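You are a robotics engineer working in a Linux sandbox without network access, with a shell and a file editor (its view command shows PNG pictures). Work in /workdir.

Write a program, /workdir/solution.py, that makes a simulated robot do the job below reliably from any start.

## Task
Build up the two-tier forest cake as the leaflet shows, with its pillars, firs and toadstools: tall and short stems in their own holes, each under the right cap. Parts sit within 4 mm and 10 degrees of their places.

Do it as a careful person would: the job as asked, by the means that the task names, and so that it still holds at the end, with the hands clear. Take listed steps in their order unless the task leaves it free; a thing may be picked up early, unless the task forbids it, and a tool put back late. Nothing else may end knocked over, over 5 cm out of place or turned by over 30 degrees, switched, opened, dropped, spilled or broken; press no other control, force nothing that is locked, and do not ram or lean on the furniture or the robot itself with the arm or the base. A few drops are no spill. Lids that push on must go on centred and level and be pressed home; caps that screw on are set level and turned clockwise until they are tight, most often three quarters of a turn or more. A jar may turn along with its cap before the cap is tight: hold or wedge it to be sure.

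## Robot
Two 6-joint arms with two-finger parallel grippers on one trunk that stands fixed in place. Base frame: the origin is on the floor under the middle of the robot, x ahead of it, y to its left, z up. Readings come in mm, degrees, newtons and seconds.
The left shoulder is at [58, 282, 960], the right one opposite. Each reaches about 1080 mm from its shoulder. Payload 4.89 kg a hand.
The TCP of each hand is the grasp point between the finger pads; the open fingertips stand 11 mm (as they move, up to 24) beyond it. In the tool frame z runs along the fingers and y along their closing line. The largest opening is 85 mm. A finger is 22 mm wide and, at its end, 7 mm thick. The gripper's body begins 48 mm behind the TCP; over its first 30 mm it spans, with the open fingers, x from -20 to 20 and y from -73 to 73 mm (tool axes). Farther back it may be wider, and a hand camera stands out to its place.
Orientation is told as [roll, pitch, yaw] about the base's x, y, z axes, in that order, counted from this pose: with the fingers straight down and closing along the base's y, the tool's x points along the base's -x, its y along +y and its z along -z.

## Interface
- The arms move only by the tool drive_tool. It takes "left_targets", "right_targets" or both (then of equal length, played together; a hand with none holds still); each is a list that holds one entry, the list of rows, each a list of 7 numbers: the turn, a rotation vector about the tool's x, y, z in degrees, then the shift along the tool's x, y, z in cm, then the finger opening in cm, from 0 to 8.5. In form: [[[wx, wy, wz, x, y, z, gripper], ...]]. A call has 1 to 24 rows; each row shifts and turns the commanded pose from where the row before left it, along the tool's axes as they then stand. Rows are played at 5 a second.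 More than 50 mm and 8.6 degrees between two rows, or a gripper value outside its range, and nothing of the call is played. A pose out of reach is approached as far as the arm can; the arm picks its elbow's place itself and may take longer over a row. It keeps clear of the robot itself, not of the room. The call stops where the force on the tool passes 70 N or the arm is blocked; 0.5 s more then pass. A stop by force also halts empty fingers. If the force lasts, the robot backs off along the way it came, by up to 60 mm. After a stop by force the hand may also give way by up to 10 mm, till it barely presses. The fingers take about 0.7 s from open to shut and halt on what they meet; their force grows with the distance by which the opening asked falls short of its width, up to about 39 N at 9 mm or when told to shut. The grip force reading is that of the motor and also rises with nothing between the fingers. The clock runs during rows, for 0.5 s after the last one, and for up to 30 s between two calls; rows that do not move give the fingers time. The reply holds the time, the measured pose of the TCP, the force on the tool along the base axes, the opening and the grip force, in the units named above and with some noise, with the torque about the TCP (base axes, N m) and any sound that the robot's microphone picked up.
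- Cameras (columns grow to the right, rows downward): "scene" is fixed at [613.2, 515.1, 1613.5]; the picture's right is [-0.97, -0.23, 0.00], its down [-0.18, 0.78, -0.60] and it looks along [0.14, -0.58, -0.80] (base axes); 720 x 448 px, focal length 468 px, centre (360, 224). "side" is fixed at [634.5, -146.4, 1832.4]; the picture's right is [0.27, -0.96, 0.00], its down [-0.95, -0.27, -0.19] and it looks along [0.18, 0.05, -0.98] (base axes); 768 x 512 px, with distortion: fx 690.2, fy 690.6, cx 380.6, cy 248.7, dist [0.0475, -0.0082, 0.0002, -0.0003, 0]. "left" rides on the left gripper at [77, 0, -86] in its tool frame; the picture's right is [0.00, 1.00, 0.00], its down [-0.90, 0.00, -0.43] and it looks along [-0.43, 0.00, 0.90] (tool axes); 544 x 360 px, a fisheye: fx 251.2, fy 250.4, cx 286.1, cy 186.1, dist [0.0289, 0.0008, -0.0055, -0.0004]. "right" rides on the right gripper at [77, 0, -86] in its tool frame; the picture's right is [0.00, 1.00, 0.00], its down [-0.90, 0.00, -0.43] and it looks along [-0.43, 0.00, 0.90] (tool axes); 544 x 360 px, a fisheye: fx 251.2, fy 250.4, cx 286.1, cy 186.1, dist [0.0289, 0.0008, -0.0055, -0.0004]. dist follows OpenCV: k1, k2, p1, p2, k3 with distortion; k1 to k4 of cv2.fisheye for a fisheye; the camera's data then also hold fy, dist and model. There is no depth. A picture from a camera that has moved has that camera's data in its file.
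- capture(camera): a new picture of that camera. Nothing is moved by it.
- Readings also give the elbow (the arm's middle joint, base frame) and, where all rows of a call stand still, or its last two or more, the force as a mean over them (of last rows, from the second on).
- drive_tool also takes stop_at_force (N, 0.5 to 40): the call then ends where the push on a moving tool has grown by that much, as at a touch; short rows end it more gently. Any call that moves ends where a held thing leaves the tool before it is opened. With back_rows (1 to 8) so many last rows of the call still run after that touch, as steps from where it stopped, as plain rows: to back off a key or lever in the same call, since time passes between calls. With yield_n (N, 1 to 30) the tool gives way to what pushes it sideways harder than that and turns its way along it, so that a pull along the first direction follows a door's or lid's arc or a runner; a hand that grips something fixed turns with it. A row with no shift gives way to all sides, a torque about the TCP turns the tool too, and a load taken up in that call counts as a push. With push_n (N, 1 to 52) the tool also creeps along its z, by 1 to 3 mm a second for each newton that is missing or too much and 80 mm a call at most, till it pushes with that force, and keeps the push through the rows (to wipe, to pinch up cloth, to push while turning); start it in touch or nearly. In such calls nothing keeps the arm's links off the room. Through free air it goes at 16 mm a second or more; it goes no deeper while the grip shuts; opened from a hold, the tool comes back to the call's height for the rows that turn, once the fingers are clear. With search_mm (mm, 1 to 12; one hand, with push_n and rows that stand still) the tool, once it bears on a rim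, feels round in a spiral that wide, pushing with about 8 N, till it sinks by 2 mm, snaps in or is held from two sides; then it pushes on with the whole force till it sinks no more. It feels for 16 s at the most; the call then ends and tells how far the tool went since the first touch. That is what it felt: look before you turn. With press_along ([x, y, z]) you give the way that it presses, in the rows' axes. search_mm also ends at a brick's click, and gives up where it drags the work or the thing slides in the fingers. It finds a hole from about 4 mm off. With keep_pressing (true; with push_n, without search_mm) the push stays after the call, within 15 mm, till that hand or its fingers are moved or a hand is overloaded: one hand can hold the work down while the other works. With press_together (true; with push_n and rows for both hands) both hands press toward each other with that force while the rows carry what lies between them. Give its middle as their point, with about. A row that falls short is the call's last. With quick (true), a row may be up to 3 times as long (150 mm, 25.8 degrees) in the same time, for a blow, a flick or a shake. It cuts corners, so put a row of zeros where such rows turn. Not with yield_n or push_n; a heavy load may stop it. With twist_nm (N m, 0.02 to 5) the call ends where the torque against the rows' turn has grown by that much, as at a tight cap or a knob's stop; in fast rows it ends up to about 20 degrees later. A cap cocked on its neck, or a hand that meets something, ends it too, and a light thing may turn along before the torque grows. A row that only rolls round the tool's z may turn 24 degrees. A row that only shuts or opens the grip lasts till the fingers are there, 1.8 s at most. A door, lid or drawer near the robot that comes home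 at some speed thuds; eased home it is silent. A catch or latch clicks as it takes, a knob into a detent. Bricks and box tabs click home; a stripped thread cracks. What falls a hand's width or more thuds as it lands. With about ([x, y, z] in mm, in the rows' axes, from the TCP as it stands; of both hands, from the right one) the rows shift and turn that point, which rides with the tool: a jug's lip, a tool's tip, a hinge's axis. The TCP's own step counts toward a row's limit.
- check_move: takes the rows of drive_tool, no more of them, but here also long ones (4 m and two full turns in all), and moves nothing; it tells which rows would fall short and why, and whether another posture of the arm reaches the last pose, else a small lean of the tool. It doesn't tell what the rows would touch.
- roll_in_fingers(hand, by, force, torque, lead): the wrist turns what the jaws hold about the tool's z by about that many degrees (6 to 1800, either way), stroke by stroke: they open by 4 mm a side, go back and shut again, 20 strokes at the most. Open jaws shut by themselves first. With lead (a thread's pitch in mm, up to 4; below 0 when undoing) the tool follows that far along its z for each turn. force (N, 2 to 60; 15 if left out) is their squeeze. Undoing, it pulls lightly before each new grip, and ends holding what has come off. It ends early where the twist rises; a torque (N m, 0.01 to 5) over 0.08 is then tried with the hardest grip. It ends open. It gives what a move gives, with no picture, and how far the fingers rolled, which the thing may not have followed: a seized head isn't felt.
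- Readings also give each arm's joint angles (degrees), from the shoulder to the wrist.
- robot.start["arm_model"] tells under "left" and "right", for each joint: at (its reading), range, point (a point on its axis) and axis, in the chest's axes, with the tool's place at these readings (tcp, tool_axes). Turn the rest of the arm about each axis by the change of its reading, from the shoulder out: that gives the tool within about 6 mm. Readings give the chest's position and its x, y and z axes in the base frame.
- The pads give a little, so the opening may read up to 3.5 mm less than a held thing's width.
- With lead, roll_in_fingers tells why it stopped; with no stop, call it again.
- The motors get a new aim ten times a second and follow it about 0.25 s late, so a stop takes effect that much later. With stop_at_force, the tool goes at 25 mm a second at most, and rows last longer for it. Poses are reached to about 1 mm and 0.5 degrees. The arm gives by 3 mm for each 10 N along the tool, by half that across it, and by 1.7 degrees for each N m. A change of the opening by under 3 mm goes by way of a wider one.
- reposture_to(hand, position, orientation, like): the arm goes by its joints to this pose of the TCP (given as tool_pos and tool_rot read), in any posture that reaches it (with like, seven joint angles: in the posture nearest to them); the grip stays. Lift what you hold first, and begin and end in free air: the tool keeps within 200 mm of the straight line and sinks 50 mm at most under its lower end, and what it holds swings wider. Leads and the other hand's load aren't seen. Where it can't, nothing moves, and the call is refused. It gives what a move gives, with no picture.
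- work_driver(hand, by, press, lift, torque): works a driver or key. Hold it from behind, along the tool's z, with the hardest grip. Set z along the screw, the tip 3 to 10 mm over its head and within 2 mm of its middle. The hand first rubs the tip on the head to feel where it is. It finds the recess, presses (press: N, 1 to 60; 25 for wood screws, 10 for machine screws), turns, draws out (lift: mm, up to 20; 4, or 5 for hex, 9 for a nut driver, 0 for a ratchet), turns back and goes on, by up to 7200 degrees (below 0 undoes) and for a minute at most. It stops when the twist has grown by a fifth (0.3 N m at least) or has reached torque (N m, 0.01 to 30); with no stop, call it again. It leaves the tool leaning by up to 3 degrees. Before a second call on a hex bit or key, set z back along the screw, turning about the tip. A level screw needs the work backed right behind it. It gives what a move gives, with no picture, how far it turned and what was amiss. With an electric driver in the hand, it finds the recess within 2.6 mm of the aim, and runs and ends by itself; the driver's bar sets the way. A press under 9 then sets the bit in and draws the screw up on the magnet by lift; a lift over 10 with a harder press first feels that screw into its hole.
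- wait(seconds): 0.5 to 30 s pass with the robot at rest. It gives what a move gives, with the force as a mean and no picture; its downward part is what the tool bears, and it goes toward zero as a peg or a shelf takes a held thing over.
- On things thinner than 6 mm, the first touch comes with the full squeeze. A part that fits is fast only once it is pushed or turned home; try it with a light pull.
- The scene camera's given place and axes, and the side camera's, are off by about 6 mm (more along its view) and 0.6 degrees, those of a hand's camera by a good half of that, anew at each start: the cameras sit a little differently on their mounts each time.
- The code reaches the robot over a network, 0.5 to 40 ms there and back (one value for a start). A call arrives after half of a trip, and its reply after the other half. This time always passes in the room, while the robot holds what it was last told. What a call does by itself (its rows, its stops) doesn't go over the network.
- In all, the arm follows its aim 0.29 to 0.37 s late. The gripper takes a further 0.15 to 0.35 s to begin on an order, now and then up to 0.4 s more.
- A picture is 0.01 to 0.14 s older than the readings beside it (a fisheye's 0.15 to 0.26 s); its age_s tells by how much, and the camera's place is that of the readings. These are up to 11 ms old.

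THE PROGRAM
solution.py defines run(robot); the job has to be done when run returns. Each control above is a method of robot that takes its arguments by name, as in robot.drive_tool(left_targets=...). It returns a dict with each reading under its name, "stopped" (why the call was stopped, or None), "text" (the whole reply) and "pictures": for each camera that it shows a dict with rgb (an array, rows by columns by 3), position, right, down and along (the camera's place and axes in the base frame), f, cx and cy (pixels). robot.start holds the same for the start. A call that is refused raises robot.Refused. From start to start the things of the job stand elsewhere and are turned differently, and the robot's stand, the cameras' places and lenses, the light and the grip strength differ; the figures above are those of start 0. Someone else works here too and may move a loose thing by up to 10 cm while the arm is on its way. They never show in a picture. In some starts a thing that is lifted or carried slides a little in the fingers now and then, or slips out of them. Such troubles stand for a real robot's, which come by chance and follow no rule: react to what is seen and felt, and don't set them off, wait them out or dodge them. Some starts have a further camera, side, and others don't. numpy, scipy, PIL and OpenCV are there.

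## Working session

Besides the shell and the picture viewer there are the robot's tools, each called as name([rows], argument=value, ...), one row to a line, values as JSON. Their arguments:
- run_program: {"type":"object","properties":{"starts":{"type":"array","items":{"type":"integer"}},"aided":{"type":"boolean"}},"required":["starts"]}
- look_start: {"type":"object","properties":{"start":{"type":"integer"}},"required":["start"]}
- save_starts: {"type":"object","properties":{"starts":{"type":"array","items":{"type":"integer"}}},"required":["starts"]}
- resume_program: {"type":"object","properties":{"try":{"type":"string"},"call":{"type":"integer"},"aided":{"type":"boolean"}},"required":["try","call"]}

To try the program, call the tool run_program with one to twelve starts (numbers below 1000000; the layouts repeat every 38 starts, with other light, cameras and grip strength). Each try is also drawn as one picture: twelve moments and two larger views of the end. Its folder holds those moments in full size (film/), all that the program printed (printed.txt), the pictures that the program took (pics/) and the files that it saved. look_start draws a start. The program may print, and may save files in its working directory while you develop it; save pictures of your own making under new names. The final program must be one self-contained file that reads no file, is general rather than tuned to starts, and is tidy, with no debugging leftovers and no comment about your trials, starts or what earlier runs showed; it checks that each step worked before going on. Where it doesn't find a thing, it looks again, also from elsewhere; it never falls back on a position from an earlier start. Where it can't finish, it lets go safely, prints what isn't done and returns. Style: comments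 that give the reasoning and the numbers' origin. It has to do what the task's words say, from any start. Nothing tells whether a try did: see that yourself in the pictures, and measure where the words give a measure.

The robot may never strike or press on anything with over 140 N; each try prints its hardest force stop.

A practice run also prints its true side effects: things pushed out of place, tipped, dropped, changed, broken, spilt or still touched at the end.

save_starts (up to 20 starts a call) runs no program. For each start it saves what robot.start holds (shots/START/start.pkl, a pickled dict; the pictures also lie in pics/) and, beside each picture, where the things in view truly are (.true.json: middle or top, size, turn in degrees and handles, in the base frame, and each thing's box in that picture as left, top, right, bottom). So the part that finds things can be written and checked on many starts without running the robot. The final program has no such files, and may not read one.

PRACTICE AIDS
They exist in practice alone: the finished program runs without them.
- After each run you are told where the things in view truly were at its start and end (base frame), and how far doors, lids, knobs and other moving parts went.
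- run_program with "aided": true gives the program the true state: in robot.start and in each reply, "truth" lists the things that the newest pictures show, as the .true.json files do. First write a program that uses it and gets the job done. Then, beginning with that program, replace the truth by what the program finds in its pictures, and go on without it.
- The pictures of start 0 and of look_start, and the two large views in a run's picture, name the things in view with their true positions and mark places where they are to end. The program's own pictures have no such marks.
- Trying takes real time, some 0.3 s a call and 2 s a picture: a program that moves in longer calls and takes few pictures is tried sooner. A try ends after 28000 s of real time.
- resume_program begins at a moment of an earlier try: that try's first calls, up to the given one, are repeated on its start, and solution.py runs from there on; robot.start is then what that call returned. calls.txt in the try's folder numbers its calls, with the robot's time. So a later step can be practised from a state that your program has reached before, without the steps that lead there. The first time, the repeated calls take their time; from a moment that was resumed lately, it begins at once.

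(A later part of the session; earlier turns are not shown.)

```bash
cd /workdir; cat src/p5_find* src/p6_plan*
```

```text
# ---------------------------------------------------------------------------------------------
# Finding things
# ---------------------------------------------------------------------------------------------
OFFSETS = np.arange(-14.0, 14.1, 0.5)       # pixels across an expected edge at which it is looked for
SCATTER = np.random.default_rng(0).normal(size=(400, 6))


def freedoms(shifts=(), turns=()):
    """The ways a thing may be off, as rows of a shift and a turn, each of the size to be expected."""
    return np.array([[*shift, 0, 0, 0] for shift in shifts] + [[0, 0, 0, *spin] for spin in turns], float)


def leeway(level, height, lean, spin=0.0):
    return freedoms(np.diag([level, level, height]), np.diag([lean, lean, spin]))


class Match:
    """A thing's edges laid over pictures.  For each point of them that is in sight: how much there is
    an edge at each offset across it, and how far it shifts as the thing moves."""

    def __init__(self, thing, views, bench, without=()):
        self.thing = thing
        profiles, slopes, weights, rims = [np.zeros((0, len(OFFSETS)))], [np.zeros((0, 6))], [[]], [[]]
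        self.sight = 0.0        # how many whole sights of the thing the views add up to
        for view in views:
            points, directions = thing.edges(view.eye)
            count = len(points)
            keep = view.shows(view.project(points)) & ~view.behind_hands(points)
            points, directions = points[keep], directions[keep]
            keep = ~bench.hidden(view.eye, points, without)
            points, directions = points[keep], directions[keep]
            if len(points) < 8:
                continue
            pixels = view.project(points)
            jacobian = view.project(points[:, None] + np.eye(3)) - pixels[:, None]
            along = np.einsum("nk,nkj->nj", directions, jacobian)
            normal = unit(along[:, ::-1] * [1, -1])
            doubled = np.stack([normal[:, 0] ** 2 - normal[:, 1] ** 2, 2 * normal[:, 0] * normal[:, 1]], -1)
            field = view.sample(view.edge_field, pixels[:, None] + OFFSETS[:, None] * normal[:, None])
            profiles.append(dot(field, doubled[:, None]))
            slope = dot(jacobian, normal[:, None])
            slopes.append(np.hstack([slope, np.radians(np.cross(points - thing.middle, slope))]))
            weights.append(np.minimum(norm(along), 1.5))        # by the edge's length in the picture
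            rims.append(abs(directions @ thing.axis) < 0.01)
            self.sight += len(points) / count
        self.profiles, self.slopes, self.weights = np.vstack(profiles), np.vstack(slopes), np.concatenate(weights)
        self.rims = np.concatenate(rims)
        self.score = self.rate(self.profiles[:, abs(OFFSETS) < 0.6].max(axis=1))

    def rate(self, found):
        """A score from 0 to 1.  Rims and flanks both have to fit, as any long edge would do for a flank."""
        overall = self.weights @ found / (self.weights.sum() + 10)
        rims, flanks = ((weights @ found + 10 * overall) / (weights.sum() + 10)
                        for weights in (self.weights * self.rims, self.weights * (1 - self.rims)))
        return np.sqrt(np.maximum(rims, 0) * np.maximum(flanks, 0))

    def shifted(self, step):
        rotation = turn(step[3:])
        return self.thing.moved(rotation, self.thing.middle - rotation @ self.thing.middle + step[:3])

    def scatter(self, ways, blur):
        """The best of many trial steps, and its score."""
        trials = SCATTER[:, :len(ways)] * np.linspace(0, 1.1, len(SCATTER))[:, None] ** 0.5
        index = np.rint((self.slopes @ (trials @ ways).T - OFFSETS[0]) * 2).astype(int).clip(0, len(OFFSETS) - 1)
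        profiles = gaussian_filter1d(self.profiles.clip(-0.2), 2 * blur, axis=1)    # shading must not outvote a thin edge
        scores = self.rate(np.take_along_axis(profiles, index, axis=1))
        best = np.argmax(scores - 0.003 * dot(trials, trials))
        return trials[best] @ ways, scores[best]

    def polish(self, ways, so_far):
        """The step that draws each point to the edge beside it, by least squares.  Edges are seen to
        about a pixel, and neighbouring points err together, so that each counts for a tenth."""
        slopes, x = self.slopes @ ways.T, np.zeros(len(ways))
        so_far = so_far @ np.linalg.pinv(ways)
        for width in (1.6, 1.6, 1.2, 1.2, 0.9, 0.9, 0.9, 0.9):
            pull = self.profiles.clip(0) ** 2 * np.exp(-0.5 * ((OFFSETS - (slopes @ x)[:, None]) / width) ** 2)
            mass = pull.sum(axis=1) + 1e-9
            weighted = slopes.T * (0.3 * self.weights * mass / (mass + 1))
            x = np.linalg.solve(weighted @ slopes + np.eye(len(ways)), weighted @ (pull @ OFFSETS / mass) - so_far)
        return x @ ways


def fit(thing, views, bench, ways):
    """Moves a thing, in the given ways, to where the pictures show its edges, and scores it."""
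    without, total = [thing], np.zeros(6)
    for stage in range(4):
        match = Match(thing, views, bench, without)
        step = match.scatter(ways / (1 + 2 * stage), 1.5 - 0.7 * stage)[0] if stage < 2 else match.polish(ways, total)
        thing, total = match.shifted(step), total + step
    match = Match(thing, views, bench, without)
    thing.score, thing.sight = match.score, match.sight
    return thing


def facing(views, point, count):
    """The nearest views that have a point in their picture."""
    views = [view for view in views if view.shows(view.project(point))]
    return sorted(views, key=lambda view: norm(view.eye - point))[:count]


def colour_map(views, name, points):
    """How well points have a colour in all views; near views count for more."""
    total = weights = 1e-3
    for view in views:
        pixels = view.project(points)
        weight = view.shows(pixels) / (1 + (norm(points - view.eye) / 300) ** 4)
        total, weights = total + weight * view.sample(view.likeness(name), pixels), weights + weight
    return (total / (weights + 0.15)).astype(np.float32)


def level_grid(middle, half, size, z):
    x, y = [middle[k] + np.arange(-half[k], half[k] + 1e-6, size) for k in (0, 1)]
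    return np.stack(np.broadcast_arrays(x[:, None], y, z), -1)


def best_match(image, template):
    match = cv2.filter2D(image, -1, template.astype(np.float32), borderType=cv2.BORDER_CONSTANT)
    return match.max(), np.unravel_index(match.argmax(), match.shape)


def table_tint(view):
    """The table's colour in a picture, roughly: most of what the hands see at first is table."""
    image, seen = view.flat(view.log, np.array([850.0, 0.0, TABLE]), (200, 500), 5.0)
    return np.median(image[seen], axis=0)


def board_tint(views, bench):
    """The same from the cake's board, which is the same green on any table."""
    points, colours = on_table(bench.cake, polar(140.0, 0, BOARD_TOP) @ turn(np.outer(np.arange(0, 360, 3), UP))), []
    for view in views:
        pixels = view.project(points)
        colours += list(view.sample(view.log, pixels)[view.shows(pixels) & ~bench.hidden(view.eye, points)])
    return np.median(colours, axis=0) - [-0.3, -0.05, -0.37]


def relocate(pose, holes, views, bench):
    """The pose of the cake or the rack by those of its holes that the views show, and how many they are."""
    sightings = []
    for view in views:
        rims = [on_table(pose, mouth + radius * heading(np.arange(0, 360, 90)) + UP) for mouth, radius in holes]
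        clear = [hole for hole, rim in zip(holes, rims) if norm(rim[0] - view.eye) < 330
                 and not np.any(view.behind_hands(rim) | bench.hidden(view.eye, rim))]
        sightings.append((view, *sight_holes(view, pose, clear, 5.0)))

    def misfit(x):
        """In pixels, of which a hole is off by half a one; the old pose is good to 1.5 mm and 0.7 degrees."""
        errors = [(view.project(on_table(x, mouths)) - view.project(seen)).ravel() for view, mouths, seen in sightings]
        return np.concatenate(errors + [0.5 * (x - pose) / [1.5, 1.5, 0.7]])

    return least_squares(misfit, pose, loss="soft_l1", f_scale=0.5).x, sum(len(seen) for _, _, seen in sightings)


def find_cake(views):
    """The middle of the cake, roughly, by its green board; or None."""
    grid = level_grid((850, 0), (400, 700), 4.0, BOARD_TOP)
    ring = disc(BOARD_RADIUS, 4.0, 172) - disc(CAKE_RADIUS + 4, 4.0, 172)
    score, at = best_match(colour_map(views, "board", grid), (2 * ring - disc(170, 4.0, 172)) / ring.sum())
    return grid[at][:2] if score > 0.15 else None


def find_tray(kind, views, bench):
    """The rack or the slate, by its colour and then by its rim; or None."""
    half, top = TRAYS[kind]
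    grid, patch = level_grid(bench.cake, (320, 640), 4.0, top), level_grid((0, 0), (168, 168), 4.0, 0.0)
    image, found = colour_map(views, kind, grid), []
    for yaw in range(0, 180, 6):
        outside = np.max(abs(patch @ turn(UP * yaw))[..., :2] - half, axis=-1)
        score, at = best_match(image, (2.0 * (outside < 0) - (outside < 18)) / np.sum(outside < 0))
        found.append((score, *grid[at][:2], yaw))
    score, *pose = max(found)
    tray = Tray(kind, pose)
    tray = fit(tray, facing(views, tray.middle, 6), bench, leeway(5, 0, 0, 3))
    return tray if score > 0.15 and tray.score > 0.25 else None


def usual_leeway(part):
    """How far off a part that rests somewhere may be from a first guess."""
    if part.kind in CAPS:
        return leeway(4, 2, 8)
    if part.lean < 20:
        return leeway(3, 0.4, 1.5)
    level, down = across(part.axis)
    return freedoms([3 * level, part.length / 8 * part.axis, 1.5 * down], [4 * level, 10 * UP])


def colour_fit(part, views, bench):
    """How well the part has its colour where the views show it, 0 to 1."""
    name = part.kind if part.kind in COLOURS else "cream" if part.lean < 45 else "white"
    heights = np.linspace(0.7, 0.85, 5) if part.kind == "tier" else np.linspace(0.35, 0.75, 5)
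    found = [0.0]
    for view in views:
        points = part.at(heights * part.length)
        points = points + unit(view.eye - points) * part.radius(heights * part.length)[:, None]
        pixels = view.project(points)
        seen = view.shows(pixels) & ~view.behind_hands(points) & ~bench.hidden(view.eye, points, [part])
        found += list(view.sample(view.likeness(name), pixels)[seen])
    return np.mean(found)


def peaks(image, shapes, count):
    """The cells at which an image best shows one of the shapes on an empty ground, and which shape."""
    matches = []
    for shape in shapes:
        ground = cv2.dilate(shape, disc(3, 1, 3).round().astype(np.uint8)) - shape
        matches.append(cv2.filter2D(image, -1, shape / shape.sum() - 0.8 * ground / ground.sum()))
    match = np.max(matches, axis=0)
    found = np.argwhere((match == cv2.dilate(match, np.ones((9, 9), np.uint8))) & (match > 0.06))
    found = sorted(map(tuple, found), key=lambda at: -match[at])[:count]
    return [(at, int(np.argmax([match[at] for match in matches]))) for at in found]


def lying(kind, place, way, bench):
    """The pose in which a part lies with its middle over a place, pointing one way: its weight is as
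    low as it can get."""
    shape = Part(kind, np.zeros(3))
    along = np.linspace(-0.5, 0.5, 81) * shape.length
    radii = shape.radius(along + shape.length / 2)
    pitch = np.radians(np.arange(-40.0, 41.0))[:, None]
    floor = bench.floor(place + (along * np.cos(pitch))[..., None] * way)
    z = np.max(floor + radii * np.cos(pitch) - along * np.sin(pitch), axis=1)
    k = np.argmin(z + np.average(along, weights=radii ** 2) * np.sin(pitch[:, 0]))
    axis = np.cos(pitch[k]) * way + np.sin(pitch[k]) * UP
    return Part(kind, [*place[:2], z[k]] - shape.length / 2 * axis, axis)


def sitting(kind, place, bench):
    """The same for a cap that sits on its underside, which may be across an edge."""
    radius, height = OUTLINE[kind][0, 1], OUTLINE[kind][-1, 0]
    way, slant = combinations(np.arange(0, 360, 15), np.arange(0, 37, 3))
    rotations = turn(heading(way) * slant[:, None])
    spoke, share = combinations(np.arange(0, 360, 15), (0.2, 0.4, 0.6, 0.8, 0.97))
    points = (heading(spoke) * radius * share[:, None] - 0.4 * height * UP) @ np.swapaxes(rotations, 1, 2)     # from its weight
    z = np.max(bench.floor(points + place) - points[..., 2], axis=1)
    axis = rotations[z.argmin()] @ UP
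    return Part(kind, [*place[:2], z.min()] - 0.4 * height * axis, axis)


def at_rest(guess, part, bench):
    """The nearest pose in which a part, fitted from a guess, can stay by itself."""
    floor = bench.floor(part.middle[None])[0]
    if guess.lean < 20 and not -7 < guess.foot[2] - floor < 12:     # in a hole or on a pin
        return guess
    if part.kind in CAPS:
        return sitting(part.kind, part.middle, bench) if part.lean < 90 else Part(part.kind, [*part.middle[:2], floor + part.length], -UP)
    if part.lean < 20:
        return Part(part.kind, [*part.middle[:2], floor])
    return lying(part.kind, part.middle, unit(part.axis * [1, 1, 0]), bench)


def hole_guesses(kind, bench):
    """Poses that a part would have in the rack, or built in."""
    if kind not in CAPS + ("tier",) and "rack" in bench.trays:
        for mouth in on_table(bench.trays["rack"].pose, RACK_MOUTHS):
            yield Part(kind, mouth - rack_depth(kind) * UP)
    for seat in SEATS:
        if seat.kind == kind and bench.tried[seat]:
            yield Part(kind, on_table(bench.cake, seat.foot))


def colour_guesses(kind, count, views, bench, middle, half):
    """Poses for a part wherever its colour shows at the height at which it would if it stood or lay there."""
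    size, colour = 2.5, kind if kind in COLOURS else "spot"
    floor, patch = level_grid(middle, half, size, 0.0), level_grid((0, 0), (70, 70), size, 0.0)
    floor[..., 2] = bench.floor(floor)
    length, radius = OUTLINE[kind][-1, 0], OUTLINE[kind][:, 1].max()
    height, spread = (10.0, radius) if kind in CAPS else (38.0, 10.0) if kind == "fir" else (length - 5, 7.0)
    for at, _ in peaks(colour_map(views, colour, floor + UP * height), [disc(spread, size, 30)], count):
        yield sitting(kind, floor[at], bench) if kind in CAPS else Part(kind, floor[at])
        if kind in CAPS:
            yield Part(kind, floor[at] + length * UP, -UP)
    if kind in CAPS + ("tier",):
        return
    extent = 22.0 if kind == "fir" else length / 2      # only a fir's crown is green
    ways = heading(np.arange(0, 180.0, 15))
    shapes = [((abs(patch @ way) < extent) & (abs(patch @ np.cross(UP, way)) < 0.75 * radius)).astype(np.float32) for way in ways]
    for (at, k), sign in itertools.product(peaks(colour_map(views, colour, floor + UP * 11), shapes, count), (1, -1)):
        # Near a step in the floor, a little more to the front or back makes for quite another slope.
        poses = [lying(kind, floor[at] + shift * ways[k], sign * ways[k], bench) for shift in (0, -9, 9)]
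        yield from (pose for n, pose in enumerate(poses) if all(angle_between(pose.axis, other.axis) > 5 for other in poses[:n]))


def confirm(guess, views, bench, known=False):
    """A guess, fitted to the pictures, or None if they do not bear it out.  True parts score from 0.3
    upward, and mere chance up to 0.2.  Less colour is asked of a part that is known to have been there."""
    views = facing(views, guess.middle, 6)
    if not known and colour_fit(guess, views, bench) < 0.15:
        return None
    match = Match(guess, views[:4], bench)
    step, score = match.scatter(usual_leeway(guess), 1.5)
    if score < 0.06 and not known:
        return None
    part = fit(match.shifted(step), views, bench, usual_leeway(guess))
    # Edges leave a part's height and lean in doubt, so a pose of rest wins unless it fits clearly worse.
    resting = at_rest(guess, part, bench)
    resting = fit(resting, views, bench, 0.3 * usual_leeway(resting))
    part = resting if resting.score > 0.85 * part.score else part
    core = part.at(np.linspace(0.1 if part.lean > 20 else 0.7, 0.9, 9) * part.length)
    if part.score < 0.24 or np.any(core[:, 2] < bench.floor(core)) or colour_fit(part, views, bench) < (0.08 if known else 0.25):
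        return None
    return part


def find_parts(kinds, views, bench, middle, half):
    """Looks for the missing parts of some kinds, in holes and then in a stretch of the table.  The best
    fits are taken first, as a part also half fits guesses of other kinds at its place."""
    for in_holes in (True, False):
        guesses = [guess for kind, count in bench.missing().items() if kind in kinds for guess in (
            hole_guesses(kind, bench) if in_holes else colour_guesses(kind, count + 6, views, bench, middle, half))]
        found = [confirm(guess, views, bench) for guess in guesses if not any(map(guess.overlaps, bench.parts()))]
        for part in sorted(filter(None, found), key=lambda part: -part.score):
            if bench.missing()[part.kind] and not any(map(part.overlaps, bench.parts())):
                bench.add(part)
# ---------------------------------------------------------------------------------------------
# Planning grips
# ---------------------------------------------------------------------------------------------
# The heights over its foot at which each kind may be gripped, the better first; a fir's are its rims.
GRIP_HEIGHTS = {"pillar": (98.0,), "tall": (36.0,), "short": (26.0, 29.0, 32.5), "fir": (28.0, 43.5, 58.4), "tier": (80.0,),
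                **dict.fromkeys(CAPS, (6.5, 8.5))}
# Where on the pad that point may lie: across the pad, and back from its end.  Near a corner it holds
# less well, but only there can a slanting finger take what lies close to the table.
PAD_SPOTS = [(0.0, 11.0), (0.0, 7.0), (0.0, 4.5)] + [(side * x, back) for x, back in ((4, 7), (6, 5), (7.5, 3.5)) for side in (1, -1)]
PLAY = 9.0          # the fingers open by so much more than a part is wide
FLOOR_GAP = 0.7     # left under the fingertips
ROOM_COSTS = np.array([np.inf, 14.0, 6.0, 2.0, 0.0])
AZIMUTHS = np.arange(0.0, 360.0, 15.0)

Grip = collections.namedtuple("Grip", "cost held width opening height style skew", defaults=(0.0, None, 0.0))
Plan = collections.namedtuple("Plan", "cost arm grip azimuth", defaults=(np.inf, None, None, None))


@functools.lru_cache(maxsize=None)
def grips(kind):
    """The ways to hold a kind of part, the best first.  Its axis lies between the pads, and may slant
    to either side of the fingers' direction; a slant costs, as the part is then pressed in sideways."""
    shape, found = Part(kind, np.zeros(3)), []
    for tilt, (rank, height), (x, back) in itertools.product(range(-90, 91, 10), enumerate(GRIP_HEIGHTS[kind]), PAD_SPOTS):
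        axis, width = turn([0.0, tilt, 0.0]) @ -UP, 2 * shape.radius(height)
        held = Part(kind, np.array([x, 0.0, fingertip(width) - back]) - height * axis, axis)
        heights = np.arange(0.0, shape.length)
        between = heights[(abs(held.at(heights)[:, 0]) < PAD_HALF) & (held.at(heights)[:, 2] < fingertip(width))]
        if 2 * shape.radius(between).max() < width + 1.8:      # else the pads would meet a wider place first
            cost = 40 / min(back, PAD_HALF - abs(x)) + 2 * rank + min(abs(tilt) / 20, 3.3) ** 2
            found.append(Grip(cost, held, width, width + PLAY, height, (kind, tilt, height)))
    return sorted(found, key=lambda grip: grip.cost)


def skew_grips(kind):
    """Grips for a lying part that the hand cannot meet squarely: opened wider, the fingers turn it as they shut."""
    found = [grip._replace(cost=grip.cost + 0.3 * abs(skew) + reach / 10, skew=skew, style=(kind, skew),
                           opening=(grip.width + 2 * reach * heading(abs(skew))[1]) / heading(skew)[0] + PLAY)
             for grip in grips(kind) for skew in (-45, -30, -15, 15, 30, 45) for reach in (12, 22)
             if abs(grip.style[1]) >= 40 and grip.height == GRIP_HEIGHTS[kind][0]]
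    return sorted((grip for grip in found if grip.opening < FULL_OPENING), key=lambda grip: grip.cost)


def as_gripped(part, grip):
    """The part as it lies once the fingers have shut."""
    pivot, rotation = part.at(grip.height), turn(grip.skew * UP)
    return part.moved(rotation, pivot - rotation @ pivot)


def poses_for(held, part, azimuths):
    """Tool poses that bring a held part onto a part's pose, turned about its axis by the azimuths."""
    first = unit(np.cross([0.0, 1.0, 0.0], held.axis))
    closing = heading(azimuths)[..., :2] @ np.array(across(part.axis))
    axis = np.broadcast_to(part.axis, closing.shape)
    R = np.stack([np.cross(closing, axis), closing, axis], -1) @ np.array([first, np.cross(held.axis, first), held.axis])
    return part.foot - R @ held.foot, R


def rate_poses(arm, grip, part, azimuths, bench, relief, give=2.5):
    """Tool poses for taking or leaving a part at each azimuth, coming from above, and what they cost;
    inf where it cannot be done.  The hand stays higher by up to give mm where the floor is in its way,
    and for what lies flat it goes down as far as the floor allows."""
    p, R = poses_for(grip.held, part, azimuths)
    tips = np.stack(combinations((-PAD_HALF, PAD_HALF), np.array([-0.5, 0.5]) * (grip.width + 7), fingertip(grip.width)), -1)
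    tips = tips @ np.swapaxes(R, -1, -2) + p[:, None]
    rise = np.max(bench.floor(tips) + FLOOR_GAP - tips[..., 2], axis=1).clip(-2.5 if 45 < part.lean < 135 else 0.0)
    p = p + np.outer(rise, UP)
    costs, slack = np.full(len(p), np.inf), arm.joints(p, R)[1]
    k = np.flatnonzero((slack > SLACK) & (rise < give))
    if len(k):
        fingers, rest = arm.body(p[k], R[k], grip.opening)
        load = grip.held.rings(12.0, 6).reshape(-1, 3) @ np.swapaxes(R[k], -1, -2) + p[k, None]
        lift = np.maximum(relief.lift(np.concatenate([fingers, rest, load], axis=1)), 35.0)
        slack = np.minimum(slack[k], arm.joints(p[k] + lift[:, None] * UP, R[k])[1])
        costs[k] = (ROOM_COSTS[relief.room(fingers, rest)] + np.where(slack > SLACK, 30 / np.maximum(slack, SLACK), np.inf)
                    + 6 * rise[k].clip(0) + 10 * abs(R[k, 2, 1])    # fingers that close level press nothing sideways
                    + 0.03 * np.maximum(-arm.sign * (p[k] - 200 * R[k, :, 2])[:, 1], 0))    # leaves the other arm its side
    return costs, p, R


def plan_grips(arms, part, goals, bench, limit=np.inf, skew=False):
    """For each goal, the best plan to take a part there: the arm, the grip, and its azimuth at the part.
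    It has no arm if there is none that costs less than the limit."""
    relief, plans = bench.relief([] if skew else [part]), [Plan(limit)] * len(goals)
    for grip, arm in itertools.product((skew_grips if skew else grips)(part.kind), arms):
        if all(plan.cost < grip.cost for plan in plans):
            break
        gripped = as_gripped(part, grip)
        surface = gripped.rings(8.0, 6)
        if skew and np.any(bench.floor(surface) > surface[..., 2] + 2):     # it has no room to turn
            continue
        taking = grip.cost + 5 * arm.setbacks[grip.style] + rate_poses(arm, grip, gripped, AZIMUTHS, bench, relief)[0]
        for k, goal in enumerate(goals):
            if taking.min() < plans[k].cost:
                leaving = rate_poses(arm, grip, goal, AZIMUTHS, bench, relief)[0]
                # The tier's pegs are hidden till it is lifted, so some turn in every quarter has to be open.
                total = taking.min() + (leaving.reshape(4, -1).min(axis=0).max() if part.kind == "tier" else leaving.min())
                if total < plans[k].cost:
                    plans[k] = Plan(total, arm, grip, AZIMUTHS[taking.argmin()])
    return plans
```

```bash
cd /workdir; sed -n 1,330p src/p7_job.py
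```

```text
# ---------------------------------------------------------------------------------------------
# Looking over the table
# ---------------------------------------------------------------------------------------------
# Where the survey looks on each side of the cake: ahead and aside of its middle, and from which
# azimuth and elevation.  Every spot of the table is then seen from at least three directions.
SURVEY = ((-130, 230, 180, 65), (60, 230, 60, 70), (-130, 400, 135, 60), (60, 400, 90, 60), (-30, 300, -100, 55))
RACK_KINDS, SLATE_KINDS = ("pillar", "tall", "short", "fir"), CAPS + ("tier",)


class Surveyor(Rig):
    """Keeps the bench up to date with what the hand cameras show."""

    def __init__(self, robot):
        super().__init__(robot)
        self.last_seen = None       # where a part went missing

    def spot(self, ahead, aside, z):
        return np.array([[self.bench.cake[0] + ahead, self.bench.cake[1] + aside, z]])

    def look_at(self, points, azimuth, elevation, distance=260.0):
        """A picture of a place: from an empty hand, and from the one on that side of the cake, if it can."""
        side = 1 if points[0, 1] + 100 * heading(azimuth)[1] > self.bench.cake[1] else -1
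        arms = sorted(self.arms, key=lambda arm: (bool(arm.held), arm.sign != side))
        return self.observe(arms, points, looking_from(azimuth, elevation), distance)

    def overview(self):
        """Finds the cake in a picture from each hand; if need be, the hands move on outward."""
        for ahead, aside in ((700.0, 190.0), (620.0, 420.0), (780.0, 300.0)):
            views = []
            for arm in self.arms:
                self.travel(arm, np.array([ahead, arm.sign * aside - 90.0, 1060.0]), tool_axes(0, 0, 0))
                views.append(self.shoot(arm))
                views[-1].retint(table_tint(views[-1]))
            middle = find_cake(views)
            if middle is not None:
                return middle
        raise Trouble("the cake is nowhere in sight")

    def survey(self):
        """Finds the cake, calibrates the hand cameras on its holes, and finds the trays and the parts."""
        bench = self.bench
        bench.cake = np.append(self.overview(), 0.0)
        close, wide = [], []
        for arm in self.arms:
            for azimuth, elevation in ((180, 89), (180, 50), (90, 50), (20, 62)):
                cost = looking_from(arm.sign * azimuth, elevation)
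                close.append((arm, self.observe([arm], self.spot(0, 0, CAKE_TOP + 1), cost, 215.0)))
            for ahead, aside, azimuth, elevation in SURVEY:
                cost = looking_from(arm.sign * azimuth, elevation)
                wide.append((arm, self.observe([arm], self.spot(ahead, arm.sign * aside, TABLE + 30), cost, 260.0)))
        pose, score = match_holes([view for _, view in close[:2] + close[4:6]], CAKE_HOLES, bench.cake, 16, np.arange(0.0, 360, 2))
        if score < 0.35:
            raise Trouble("the cake's holes are not where its board is")
        bench.cake, misfit = calibrate(pose, close)
        if misfit > 0.8:
            raise Trouble("the pictures of the cake's holes do not agree")
        for arm in self.arms:
            own = [view for owner, view in close + wide if owner is arm]
            arm.tint = board_tint(own, bench)
            for view in own:
                view.remount(arm.mount)
                view.retint(arm.tint)
        self.take_stock([view for _, view in close + wide])

    def take_stock(self, views, around=None):
        """Brings the bench up to date with pictures: what is no longer there is struck off, and what is
        missing is looked for round a point, or else round its tray and then all over the table."""
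        bench = self.bench
        self.locate_cake(views)
        for kind in TRAYS:
            tray = bench.trays.get(kind)
            if tray:
                tray = fit(tray, facing(views, tray.middle, 6), bench, leeway(2, 0, 0, 1))
            if not tray or tray.sight > 1.5:
                tray = tray if tray and tray.score > 0.3 else find_tray(kind, views, bench)
                bench.trays.update({kind: tray} if tray else {})
        for seat in SEATS[::-1]:    # what bears another part is in its place as long as that is
            if seat in bench.built and not any(seat in above.bases for above in bench.built):
                self.review(bench.built[seat], views)
        for part in list(bench.loose):
            self.review(part, views)
        if around is not None:
            find_parts(STOCK, views, bench, around, (200, 200))
        else:
            for kind, kinds, half in (("rack", RACK_KINDS, (220, 220)), ("slate", SLATE_KINDS, (360, 220))):
                if kind in bench.trays:
                    find_parts(kinds, views, bench, bench.trays[kind].pose, half)
            find_parts(STOCK, views, bench, bench.cake, (280, 520))
        bench.surveyed = sum(bench.missing().values()) <= sum(bool(arm.held) for arm in self.arms)

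    def review(self, part, views):
        """Fits a part anew if the views show enough of its place, and strikes it off if it is not there."""
        views = [view for view in views if norm(view.eye - part.middle) < 340]
        if Match(part, views, self.bench, [part]).sight > 1.2:
            self.bench.remove(part)
            found = confirm(part, views, self.bench, known=True)
            if found:
                self.bench.add(found)
            else:
                self.last_seen = part.middle

    def locate_cake(self, views):
        """Follows the cake, which slides easily, by its open holes.  Returns how many were seen."""
        bench = self.bench
        pose, count = relocate(bench.cake, bench.open_holes(), views, bench)
        bench.move_cake(pose)
        return count

    def check_cake(self):
        """Looks whether the cake is still where it was; seen from above, its outline then scores 0.4 or more."""
        bench, view = self.bench, self.look_at(self.spot(0, 0, CAKE_TOP), 180, 70)
        cake = fit(Part("cake", [*bench.cake[:2], TABLE]), [view], bench, leeway(1.0, 0.3, 0.1))
        if cake.score < 0.35 or norm(cake.foot[:2] - bench.cake[:2]) > 4:
            self.regain_cake(110.0)

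    def regain_cake(self, search):
        """Finds the cake after a shift of up to search mm, by its open holes and the bores of its pillars."""
        bench = self.bench
        bench.surveyed = False
        views = [self.look_at(self.spot(0, 0, CAKE_TOP), azimuth, 75, 260.0) for azimuth in (100, 180, 260)]
        holes = bench.open_holes() + [(seat.foot + OUTLINE["pillar"][-1, 0] * UP, SMALL_HOLE) for seat in PILLARS if seat in bench.built]
        pose, score = match_holes(views, holes, bench.cake, search, bench.cake[2] + np.arange(-40.0, 40.1, 0.5))
        if score < 0.3:
            raise Trouble("the cake's holes are not found again")
        bench.move_cake(pose)
        self.take_stock(views, bench.cake)

    def search(self):
        """Looks for missing parts: round the place where one was last seen, then all over the table,
        and each time from other directions."""
        self.bench.surveyed = False
        for shift in (0, 60, 200):
            if self.last_seen is not None:
                place = np.append(self.last_seen[:2], self.bench.floor(self.last_seen[None])[0] + 15)
                self.take_stock([self.look_at(place[None], shift + azimuth, 60, 230.0) for azimuth in (60, 180, 300)], place)
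            if self.bench.missing():
                self.take_stock([self.look_at(self.spot(ahead, side * aside, TABLE + 30), side * (azimuth + shift), elevation)
                                 for side in (1, -1) for ahead, aside, azimuth, elevation in SURVEY + ((100, 90, 40, 70), (-150, 90, 160, 55))])
            if not self.bench.missing():
                return
        raise Stuck("cannot find " + ", ".join(self.bench.missing()))

    def inspect(self):
        """Looks at the cake from all round; a part that does not sit right counts as loose again."""
        views = [self.look_at(self.spot(*(50 * heading(azimuth))[:2], CAKE_TOP + 10), azimuth, 40, 215.0) for azimuth in (70, 150, 210, 290)]
        self.take_stock(views, self.bench.cake)

    def places_of_rest(self, part):
        """Poses in which a part can be left for a while: in holes of the rack that are seen to be open
        and of its size, and on bare table beside the trays."""
        bench, kind, places = self.bench, part.kind, []
        others = np.vstack([other.rings().reshape(-1, 3) for other in bench.parts([part])])
        for tray in bench.trays.values():
            view = self.look_at(tray.middle[None], 180, 80)
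            if tray.kind == "rack" and kind in RACK_KINDS:
                seen = sight_holes(view, tray.pose, [(mouth, hole_radius(kind)) for mouth in RACK_MOUTHS], 4.0)[1]
                places += [Part(kind, mouth - rack_depth(kind) * UP) for mouth in seen]
            beside = [(x, y, TABLE) * np.append(np.add(tray.half, 55), 1) for x in (-1, 0, 1) for y in (-1, 0, 1) if x or y]
            for spot in on_table(tray.pose, beside):
                if kind in RACK_KINDS:
                    poses = [lying(kind, spot, way, bench) for way in heading(np.arange(0.0, 360, 90))]
                else:
                    poses = [Part(kind, spot)]
                for pose in poses:
                    under = (pose.rings()[:, :, None] + 12 * heading(np.arange(0, 360, 90))).reshape(-1, 3) * [1, 1, 0] + TABLE * UP
                    if (np.all(bench.floor(under) == TABLE) and under[:, 0].min() > bench.cake[0] - BOARD_RADIUS - 30
                            and cKDTree(others[:, :2]).query(under[:, :2])[0].min() > 15
                            and np.percentile(colour_map([view], "cream", under), 5) > 0.15):
                        places.append(pose)
        return places


# ---------------------------------------------------------------------------------------------
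# Handling one part
# ---------------------------------------------------------------------------------------------
TOUCH = 4.0         # N; well over the force readings' noise, and too little to shift the cake
PUSH = 9.0          # N, to get a part past the chamfer of its hole
HOVER = 14.0        # a part waits so far over its hole while it is measured; it may have slid a little
# A peg's tip is 2.6 mm thinner than its hole on each side.  A miss is mostly across the closing line.
OFFSETS_TO_TRY = ((0, 0), (2.5, 0), (-2.5, 0), (0, 2.2), (0, -2.2), (4.5, 0), (-4.5, 0), (2.5, 2.5), (-2.5, -2.5), (2.5, -2.5), (-2.5, 2.5))


class Handler(Surveyor):
    """Takes parts and puts them down."""

    def recheck(self, part, views):
        """Fits a loose part anew; a lying one also end for end, as its two ends look much alike."""
        guesses = [part] + ([lying(part.kind, part.middle, unit(-part.axis * [1, 1, 0]), self.bench)] if 45 < part.lean < 135 else [])
        self.bench.remove(part)
        self.last_seen = part.middle
        found = list(filter(None, (confirm(guess, views, self.bench, known=True) for guess in guesses)))
        part = max(found, key=lambda part: part.score) if found else None
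        if not part or Match(part, views[-1:], self.bench).score < 0.15:
            raise Trouble(f"a {guesses[0].kind} is no longer where it was")
        self.bench.add(part)
        return part

    def grasp(self, part, plan):
        """Shuts the fingers on a part where it is.  The last look comes just before they go down."""
        bench, arm, grip = self.bench, plan.arm, plan.grip
        p, R = poses_for(grip.held, as_gripped(part, grip), np.array(plan.azimuth))
        later = unit(p + R @ CAMERA + 60 * UP - part.middle)

        def cost(outward):
            """The part's flank, from a direction well apart from that of the last look."""
            return abs(angle_between(outward, later) - 55) + 40 * dot(outward, part.axis) ** 2 + 30 * np.maximum(0.6 - outward[:, 2], 0)

        views = [self.observe([arm, self.other(arm)], part.at(np.array([0.6, 0.8, 1.0]) * part.length), cost, 180.0, [part])]
        arm.set_grip(grip.opening)
        relief = bench.relief()
        self.travel(arm, p + UP * relief.lift(self.cloud(arm, p, R)), R, relief, descend=False)
        views.append(self.shoot(arm))
        seen = self.recheck(part, views)
        part, relief = as_gripped(seen, grip), bench.relief([] if grip.skew else [seen])

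        # The azimuth that keeps the hand turned as it is, or one close by.
        offsets = np.arange(-15.0, 16.0, 5.0)
        costs, p, R = rate_poses(arm, grip, part, bearing(np.array(across(part.axis)) @ R[:, 1]) + offsets, bench, relief)
        k = np.argmin(costs + abs(offsets) / 10)
        p, R = p[k], R[k]
        if np.isinf(costs[k]) or angle_between(R[:, 2], arm.R[:, 2]) > 25:
            raise Trouble(f"the {part.kind} lies otherwise than it seemed, and needs another grip")
        bench.remove(seen)
        above = np.append(p[:2], arm.p[2])
        arm.settle(above, R, 0.8, 2)
        if arm.move(p, R, stop_at_force=TOUCH) and arm.p[2] > p[2] + 2.5:
            arm.move(above, R)
            raise Trouble(f"the fingers met something on their way to the {part.kind}")
        arm.settle(p, R)
        arm.set_grip(0.0)
        width = arm.opening
        if not grip.width - 4.5 < width < 2 * part.outline[:, 1].clip(0, grip.width / 2 + 3).max() + 2:
            arm.set_grip(max(grip.opening, width + PLAY))
            arm.move(above, R)
            raise Trouble(f"the fingers shut to {width:.1f} mm on a {part.kind}")
        arm.origin, arm.taken = part, (arm.p, arm.R)
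        arm.hold(part)
        # The pads centre the part, and line a long one up between them.
        held, height = arm.held, (grip.held.at(grip.height) - arm.held.foot) @ arm.held.axis
        axis = held.axis if part.kind in CAPS else unit(held.axis * [1, 0, 1])
        arm.held = Part(part.kind, held.at(height) * [1, 0, 1] - height * axis, axis)

    def pick(self, part, plan):
        """Takes a part, and draws it out of any hole that it stands in."""
        arm = plan.arm
        self.grasp(part, plan)
        arm.move(arm.p + UP * (self.bench.floor(part.foot[None])[0] - part.foot[2] + 8).clip(8), step=10.0)
        self.check_hold(arm)

    def check_hold(self, arm):
        if arm.held and arm.opening < 4.0:
            kind, self.last_seen, arm.held = arm.held.kind, arm.p, None
            raise Trouble(f"the {kind} has slipped out of the fingers")

    def watch(self, arm, below, elevation, shun=None):
        """Pictures of a held part and of a point below it: from the other hand, which looks along the
        closing line, since the part slides across that, if it can get there; and from the holding hand."""
        def cost(outward):
            level = unit(outward * [1, 1, 0])
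            aside = np.degrees(np.arccos(abs(level @ arm.R[:, 1]).clip(0, 1)))
            repeat = 0 if shun is None else np.maximum(60 - angle_between(outward, shun), 0)
            return abs(90 - angle_between(outward, UP) - elevation) + 0.4 * abs(aside - 20) + repeat

        points = np.vstack([arm.load().at(np.array([-1.0, 4.0, 9.0])), below])
        other, views = self.other(arm), []
        for _ in range(2):
            try:
                views = [self.observe([other], points, cost, 175.0)]
                break
            except Trouble:     # from where it rests, the other hand has more ways to come
                self.park(other)
        views.append(self.shoot(arm))
        self.check_hold(arm)
        return views

    def gauge(self, arm, views):
        """Measures how the part sits in the fingers.  They centre it along their closing line; across
        that it may have slid, and it may have swung about the line.  The less the pictures show of it,
        the better a changed pose has to fit; a cap's dome looks nearly the same at any swing."""
        x, y, z = arm.R.T
        expected, pivot = arm.load(), arm.p + (fingertip(arm.opening) - 7) * z
        firm = 3.0 if expected.kind in CAPS else 1.0
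        spin = [2.0 * expected.axis] if isinstance(expected, Tier) else []
        ways = freedoms([2.5 * x, 2.5 * z, 0.3 * y], [5 * y / firm, np.cross(y, expected.axis), *spin])
        best = (0.0, None)
        for angle, slide in itertools.product((0, -12, 12, -25, 25, -40, 40), (0, -6, 6, 13, -13)):
            swung = expected.moved(turn(angle * y), pivot - turn(angle * y) @ pivot - slide * expected.axis)
            part = fit(swung, views, self.bench, ways)
            change = 0.0015 * firm * angle_between(part.axis, expected.axis) + 0.004 * norm(part.middle - expected.middle)
            best = max(best, (part.score - change / max(part.sight, 0.3) ** 2, part), key=lambda pair: pair[0])
        if best[0] < 0.17:
            raise Trouble(f"the {expected.kind} cannot be made out in the fingers")
        arm.hold(best[1])
        for view in views:
            view.load = best[1]

    def gauge_pegs(self, arm):
        """Shows the tier's underside to the other hand, in free air in front of the cake."""
        R = turn(UP * wrap(180 - bearing(-arm.R[:, 2]))) @ arm.R if arm.R[2, 2] > -0.99 else arm.R
        self.travel(arm, np.array([self.bench.cake[0] - 190, arm.sign * 40, 1000.0]) - R @ arm.held.foot, R)
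        views = self.watch(arm, np.zeros((0, 3)), -30)
        body = fit(arm.load(), views, self.bench, leeway(2, 3, 4))
        trials = [Tier(body.foot, body.axis, heading(angle)) for angle in np.arange(0.0, 90, 4)]
        arm.hold(max(trials, key=lambda tier: Match(tier, views[:1], self.bench).scatter(leeway(0.5, 0.5, 0.3, 2), 0.8)[1]))
        self.gauge(arm, views)

    def poses_over(self, arm, goal, relief):
        """The tool poses in which the held part is at its goal, with their costs.  If the part has slid
        up, the fingertips end on the surface and it drops the last of the way."""
        azimuths = np.arange(0.0, 360, 7.5)
        if isinstance(goal, Tier):
            R = poses_for(arm.held, goal, np.array(0.0))[1]
            azimuths = bearing(goal.spoke) - bearing(R @ arm.held.spoke) + np.arange(0.0, 360, 90)
        return rate_poses(arm, Grip(0.0, arm.held, arm.opening, arm.opening + PLAY), goal, azimuths, self.bench, relief, give=5.0)

    def pose_over(self, arm, goal, relief):
        """The best of them, and of equals the nearest."""
        costs, p, R = self.poses_over(arm, goal, relief)
        if np.isinf(costs.min()):
            raise Trouble(f"there is no room for the hand at the {goal.kind}'s place")
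        k = np.argmin(costs + 0.01 * abs(arm.joints(p, R)[0] - arm.joints(arm.p, arm.R)[0]).max(axis=1))
        return p[k], R[k]

    def hover(self, arm, goal, depth):
        """Brings the held part over its goal."""
        relief = self.bench.relief()
        p, R = self.pose_over(arm, goal, relief)
        self.travel(arm, p + (depth + HOVER) * UP, R, relief)

    @staticmethod
```

```bash
cd /workdir; sed -n 331,600p src/p7_job.py
```

```text
    def aligned(arm, goal):
        """The tool pose nearest to the present one in which the held part is at its goal."""
        R = swing(arm.R @ arm.held.axis, goal.axis) @ arm.R
        if isinstance(goal, Tier):
            R = turn(UP * wrap(bearing(goal.spoke) - bearing(R @ arm.held.spoke), 90)) @ R
        return goal.foot - R @ arm.held.foot, R

    def lower(self, arm, goal, depth, offset):
        """Lowers the held part by touch, offset mm across and along the closing line.  Returns whether it
        has gone in; if not, it is lifted off the rim again."""
        def short_of():
            return (arm.load().foot - goal.foot)[2]

        p, R = self.aligned(arm, goal)
        closing = unit(R[:, 1] * [1, 1, 0])
        p = p + offset[0] * np.cross(closing, UP) + offset[1] * closing
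        arm.settle(np.append(p[:2], arm.p[2]), R, 1.5, 1)
        arm.settle(p + (depth + 3) * UP, R, 0.35)
        # At each stop the hand gives way to where the chamfer guides the part, and goes on from there.
        for force in (TOUCH, PUSH, PUSH):
            before = short_of()
            arm.move(arm.p - (before + 3.5) * UP, step=10.0, stop_at_force=force)
            if short_of() < 2.0 or (force == PUSH and short_of() > before - 1.0):
                break
        self.check_hold(arm)
        if short_of() < np.clip(depth / 2, 3.0, 15.0):
            return True
        arm.move(arm.p + (depth + 3 - short_of()) * UP, step=15.0)
        return False

    def put(self, arm, aim, depth):
        """Puts the held part depth mm into a hole, or onto a pin.  aim gives the goal, corrected by any
        pictures that it is handed.  After a miss it is measured from elsewhere, and more offsets are tried."""
        goal, shun, misses = aim(), None, 0
        if isinstance(goal, Tier):
            self.gauge_pegs(arm)
        for _ in range(6):
            self.hover(arm, goal, depth)
            views = self.watch(arm, goal.at(np.array([depth + 1.0])), 0 if goal.kind == "tier" else 15 if goal.kind in CAPS else 30, shun)
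            self.gauge(arm, views)
            goal = aim(views)
            if angle_between(arm.load().axis, goal.axis) > 7:   # it has swung: straighten it, and look again
                continue
            if any(self.lower(arm, goal, depth, offset) for offset in OFFSETS_TO_TRY[:1 + 2 * misses]):
                self.let_go(arm, goal)
                return
            arm.move(arm.p + (HOVER - 3) * UP)
            shun, misses = unit(views[0].eye - goal.foot), misses + 1
        raise Trouble(f"the {goal.kind} does not go into its place")

    def release(self, arm):
        """Opens, and rises clear of the part."""
        part, arm.held = arm.load(), None
        self.last_seen = part.middle
        arm.set_grip(arm.opening + PLAY - 1)
        tip = (arm.p + fingertip(arm.opening) * arm.R[:, 2])[2] - PAD_HALF * abs(arm.R[2, 0])
        arm.move(arm.p + UP * max(part.rings()[..., 2].max() + 12 - tip, 20.0), step=15.0)

    def let_go(self, arm, goal):
        """Releases a part, and looks at how it has been left."""
        self.release(arm)
        part = confirm(goal, [self.shoot(hand) for hand in self.arms], self.bench, known=True)
        if not part:
            raise Trouble(f"the {goal.kind} is not seen where it was put")
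        self.bench.add(part)

    def set_down(self, arm, p, R):
        """Goes down to a tool pose, or a little beyond it, till the held part bears on something."""
        self.travel(arm, p + HOVER * UP, R, descend=False)
        arm.move(p - 4 * UP, R, stop_at_force=TOUCH)
        self.check_hold(arm)

    def put_down(self, arm, place):
        """Leaves the held part at a place of rest; a hole is measured anew in the pictures."""
        depth = self.bench.floor(place.foot[None])[0] - place.foot[2]

        def aim(views=()):
            hole = ((place.foot[2] + depth) * UP, hole_radius(place.kind))
            return Part(place.kind, [*relocate(place.foot * [1, 1, 0], [hole], views, self.bench)[0][:2], place.foot[2]])

        if depth > 5:
            self.put(arm, aim, depth)
        else:
            self.set_down(arm, *self.pose_over(arm, place, self.bench.relief()))
            self.let_go(arm, place)

    def empty(self, arm):
        """Gets a part out of the fingers after a trouble.  It goes where the hand has most room, and
        rather stands than lies; if that fails too, it is lowered by touch where it came from."""
        try:
            arm.follow([], rest=2)      # time for fingers that have lost it to shut
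            self.check_hold(arm)
            places, relief = [arm.origin] + self.places_of_rest(arm.held), self.bench.relief()
            self.put_down(arm, min(places, key=lambda place: self.poses_over(arm, place, relief)[0].min() + place.lean / 5))
        except Trouble as trouble:
            print("Trouble:", trouble)
            if arm.held:
                self.set_down(arm, *arm.taken)
                self.release(arm)


# ---------------------------------------------------------------------------------------------
# The job
# ---------------------------------------------------------------------------------------------
AWKWARD = 30.0      # easy plans cost about 10; from this cost on, handling a part twice may be safer
DRAW = 40.0         # how far the cake may be drawn nearer; the task lets things end 50 mm from their place


class Builder(Handler):
    """Builds the kit up in the leaflet's order."""

    def __init__(self, robot):
        super().__init__(robot)
        self.drawn = False      # whether the cake has been drawn nearer
        self.inspected = None   # how many parts were built in at the last inspection

    def goal(self, seat, views=()):
        """Where a seat's part has to go; pictures, if given, first correct what it goes into or onto."""
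        bench, bases = self.bench, seat.bases
        if views and not self.locate_cake(views) and not bases:
            if fit(Part("cake", [*bench.cake[:2], TABLE]), views, bench, leeway(0.5, 0.3, 0.1)).score < 0.1:
                raise Trouble("the cake is not seen in its place")
        for base in bases if views else []:
            bench.built[base] = fit(bench.built[base], views, bench, leeway(1.0, 0.3, 0.7))
            if bench.built[base].score < 0.12 and bench.built[base].sight > 0.5:
                self.last_seen = bench.built.pop(base).middle
                raise Trouble(f"the {base.kind} is not seen in its place")
        tops = np.array([bench.built[base].at(bench.built[base].length) for base in bases])
        if seat is TIER:
            pose = fit_pose(bench.cake, np.array([[*base.mouth[:2], seat.mouth[2]] for base in PILLARS]), tops)[0]
            return Tier(on_table(pose, seat.foot), UP, heading(pose[2]))
        return Part(seat.kind, [*tops[0, :2], seat.foot[2]] if bases else on_table(bench.cake, seat.foot))

    def choose(self, seats):
        """The part for the first of some seats, and its plan.  Like parts are shared out among like
        seats at the least cost in all."""
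        alike = [seat for seat in seats if seat.kind == seats[0].kind]
        parts = [part for part in self.bench.loose if part.kind == seats[0].kind]
        plans = [plan_grips(self.arms, part, [self.goal(seat) for seat in alike], self.bench) for part in parts]
        order = min(itertools.permutations(range(len(parts)), len(alike)),
                    key=lambda order: sum(min(plans[n][k].cost, 500) * (1 + 0.01 * (k == 0)) for k, n in enumerate(order)))
        return parts[order[0]], plans[order[0]][0]

    def draw_nearer(self):
        """Draws the cake toward the robot by a pillar, along a way that is free."""
        bench, self.drawn = self.bench, True
        for way in heading(np.array([180.0, 160.0, 200.0, 140.0, 220.0])):
            middle = np.append(bench.cake[:2], 0) + DRAW * way
            rim = middle + (BOARD_RADIUS + 4) * heading(bearing(way) + np.arange(-90.0, 91, 3))
            if np.any(bench.floor(rim) > TABLE) or any(norm((part.rings() - middle)[..., :2]).min() < BOARD_RADIUS + 6 for part in bench.loose):
                continue
            # The farther a pillar stands from the line of the pull, the more the cake turns.
            for seat in sorted(PILLARS, key=lambda seat: norm(np.cross(way, (bench.built[seat].foot - middle) * [1, 1, 0]))):
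                pillar = bench.built[seat]
                plan = plan_grips(self.arms, pillar, [pillar], bench)[0]
                if plan.arm:
                    self.grasp(pillar, plan)
                    start = plan.arm.p
                    plan.arm.move(start + DRAW * way, step=4.0, stop_at_force=25.0)
                    bench.built[seat] = plan.arm.origin
                    bench.move_cake(bench.cake + (plan.arm.p - start) * [1, 1, 0])
                    self.release(plan.arm)
                    self.regain_cake(12.0)
                    return
        raise Stuck("a place on the cake is out of reach")

    def plan_detour(self, part, goal, direct):
        """The place of rest by way of which a part best gets to its goal, and the plan to take it there;
        or None and the direct plan.  Costs add up as squares: one awkward grip is worse than two fair ones.
        A skew grip leaves the part's pose in doubt, so it only serves to lay it down elsewhere."""
        bench, best, limit = self.bench, (None, direct), min(direct.cost - 2, 120.0)
        places = self.places_of_rest(part)
        for skew in (False, True):
            if skew:
                places = [place for place in places if place.lean > 45 and part.lean > 45 and limit > 2 * AWKWARD]
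            firsts = plan_grips(self.arms, part, places, bench, limit, skew)
            bench.remove(part)
            for place, first in sorted(zip(places, firsts), key=lambda pair: pair[1].cost):
                if first.cost < limit:
                    second = plan_grips(self.arms, place, [goal], bench, np.sqrt(limit ** 2 - first.cost ** 2))[0]
                    if second.arm:
                        best, limit = (place, first), np.hypot(first.cost, second.cost) - 1
            bench.add(part)
        return best

    def advance(self, seats):
        """Builds in the next part, or brings that a step nearer."""
        seat, goal = seats[0], self.goal(seats[0])
        part, plan = self.choose(seats)
        if seat in FIRS and not plan.arm and not self.drawn and not plan_grips(self.arms, goal, [goal], self.bench)[0].arm:
            self.draw_nearer()
            return
        place = None
        if plan.cost > AWKWARD:
            place, plan = self.plan_detour(part, goal, plan)
        if not plan.arm:
            raise Stuck("no grip has room for a " + seat.kind)
        plan.arm.setbacks[plan.grip.style] += 1     # unless all goes well
        self.pick(part, plan)
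        if place:
            self.put_down(plan.arm, place)
        else:
            self.bench.tried[seat] += 1
            self.put(plan.arm, functools.partial(self.goal, seat), seat.depth)
        plan.arm.setbacks[plan.grip.style] = 0

    def recover(self):
        """Gets back to a known state: at the start, and after a trouble."""
        if any(arm.tint is None for arm in self.arms):
            self.survey()
        else:
            self.check_cake()
        for arm in self.arms:
            if arm.held:
                self.empty(arm)

    def build(self):
        """Works step by step.  The cake is inspected before the tier covers it, and at the end."""
        bench, troubled, troubles = self.bench, True, 0
        for _ in range(4 * len(SEATS)):
            try:
                if troubled:
                    self.recover()
                troubled = False
                if bench.missing():
                    self.search()
                seats = next(filter(None, ([seat for seat in step if seat not in bench.built] for step in STEPS)), [])
                if seats in ([TIER], []) and self.inspected != len(bench.built):
                    self.inspect()
                    self.inspected = len(bench.built)
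                elif seats:
                    self.inspected = None
                    self.advance(seats)
                else:
                    return
            except Trouble as trouble:
                print("Trouble:", trouble)
                troubled, troubles = True, troubles + 1
                if troubles == 15:
                    break
        raise Stuck("too many tries have come to nothing")

    def withdraw(self):
        """Lets go of anything that is still held, and takes the hands clear."""
        for arm in sorted(self.arms, key=lambda arm: not arm.held):
            try:
                if arm.held:
                    self.empty(arm)
                self.park(arm)
            except Trouble as trouble:
                print("Trouble:", trouble)


def run(robot):
    builder = Builder(robot)
    try:
        builder.build()
    except Stuck as reason:
        print("Stopped:", reason)
    builder.withdraw()
    left = [seat.kind for seat in SEATS if seat not in builder.bench.built]
    print("Not built in: " + ", ".join(left) if left else "The cake is built.")
```

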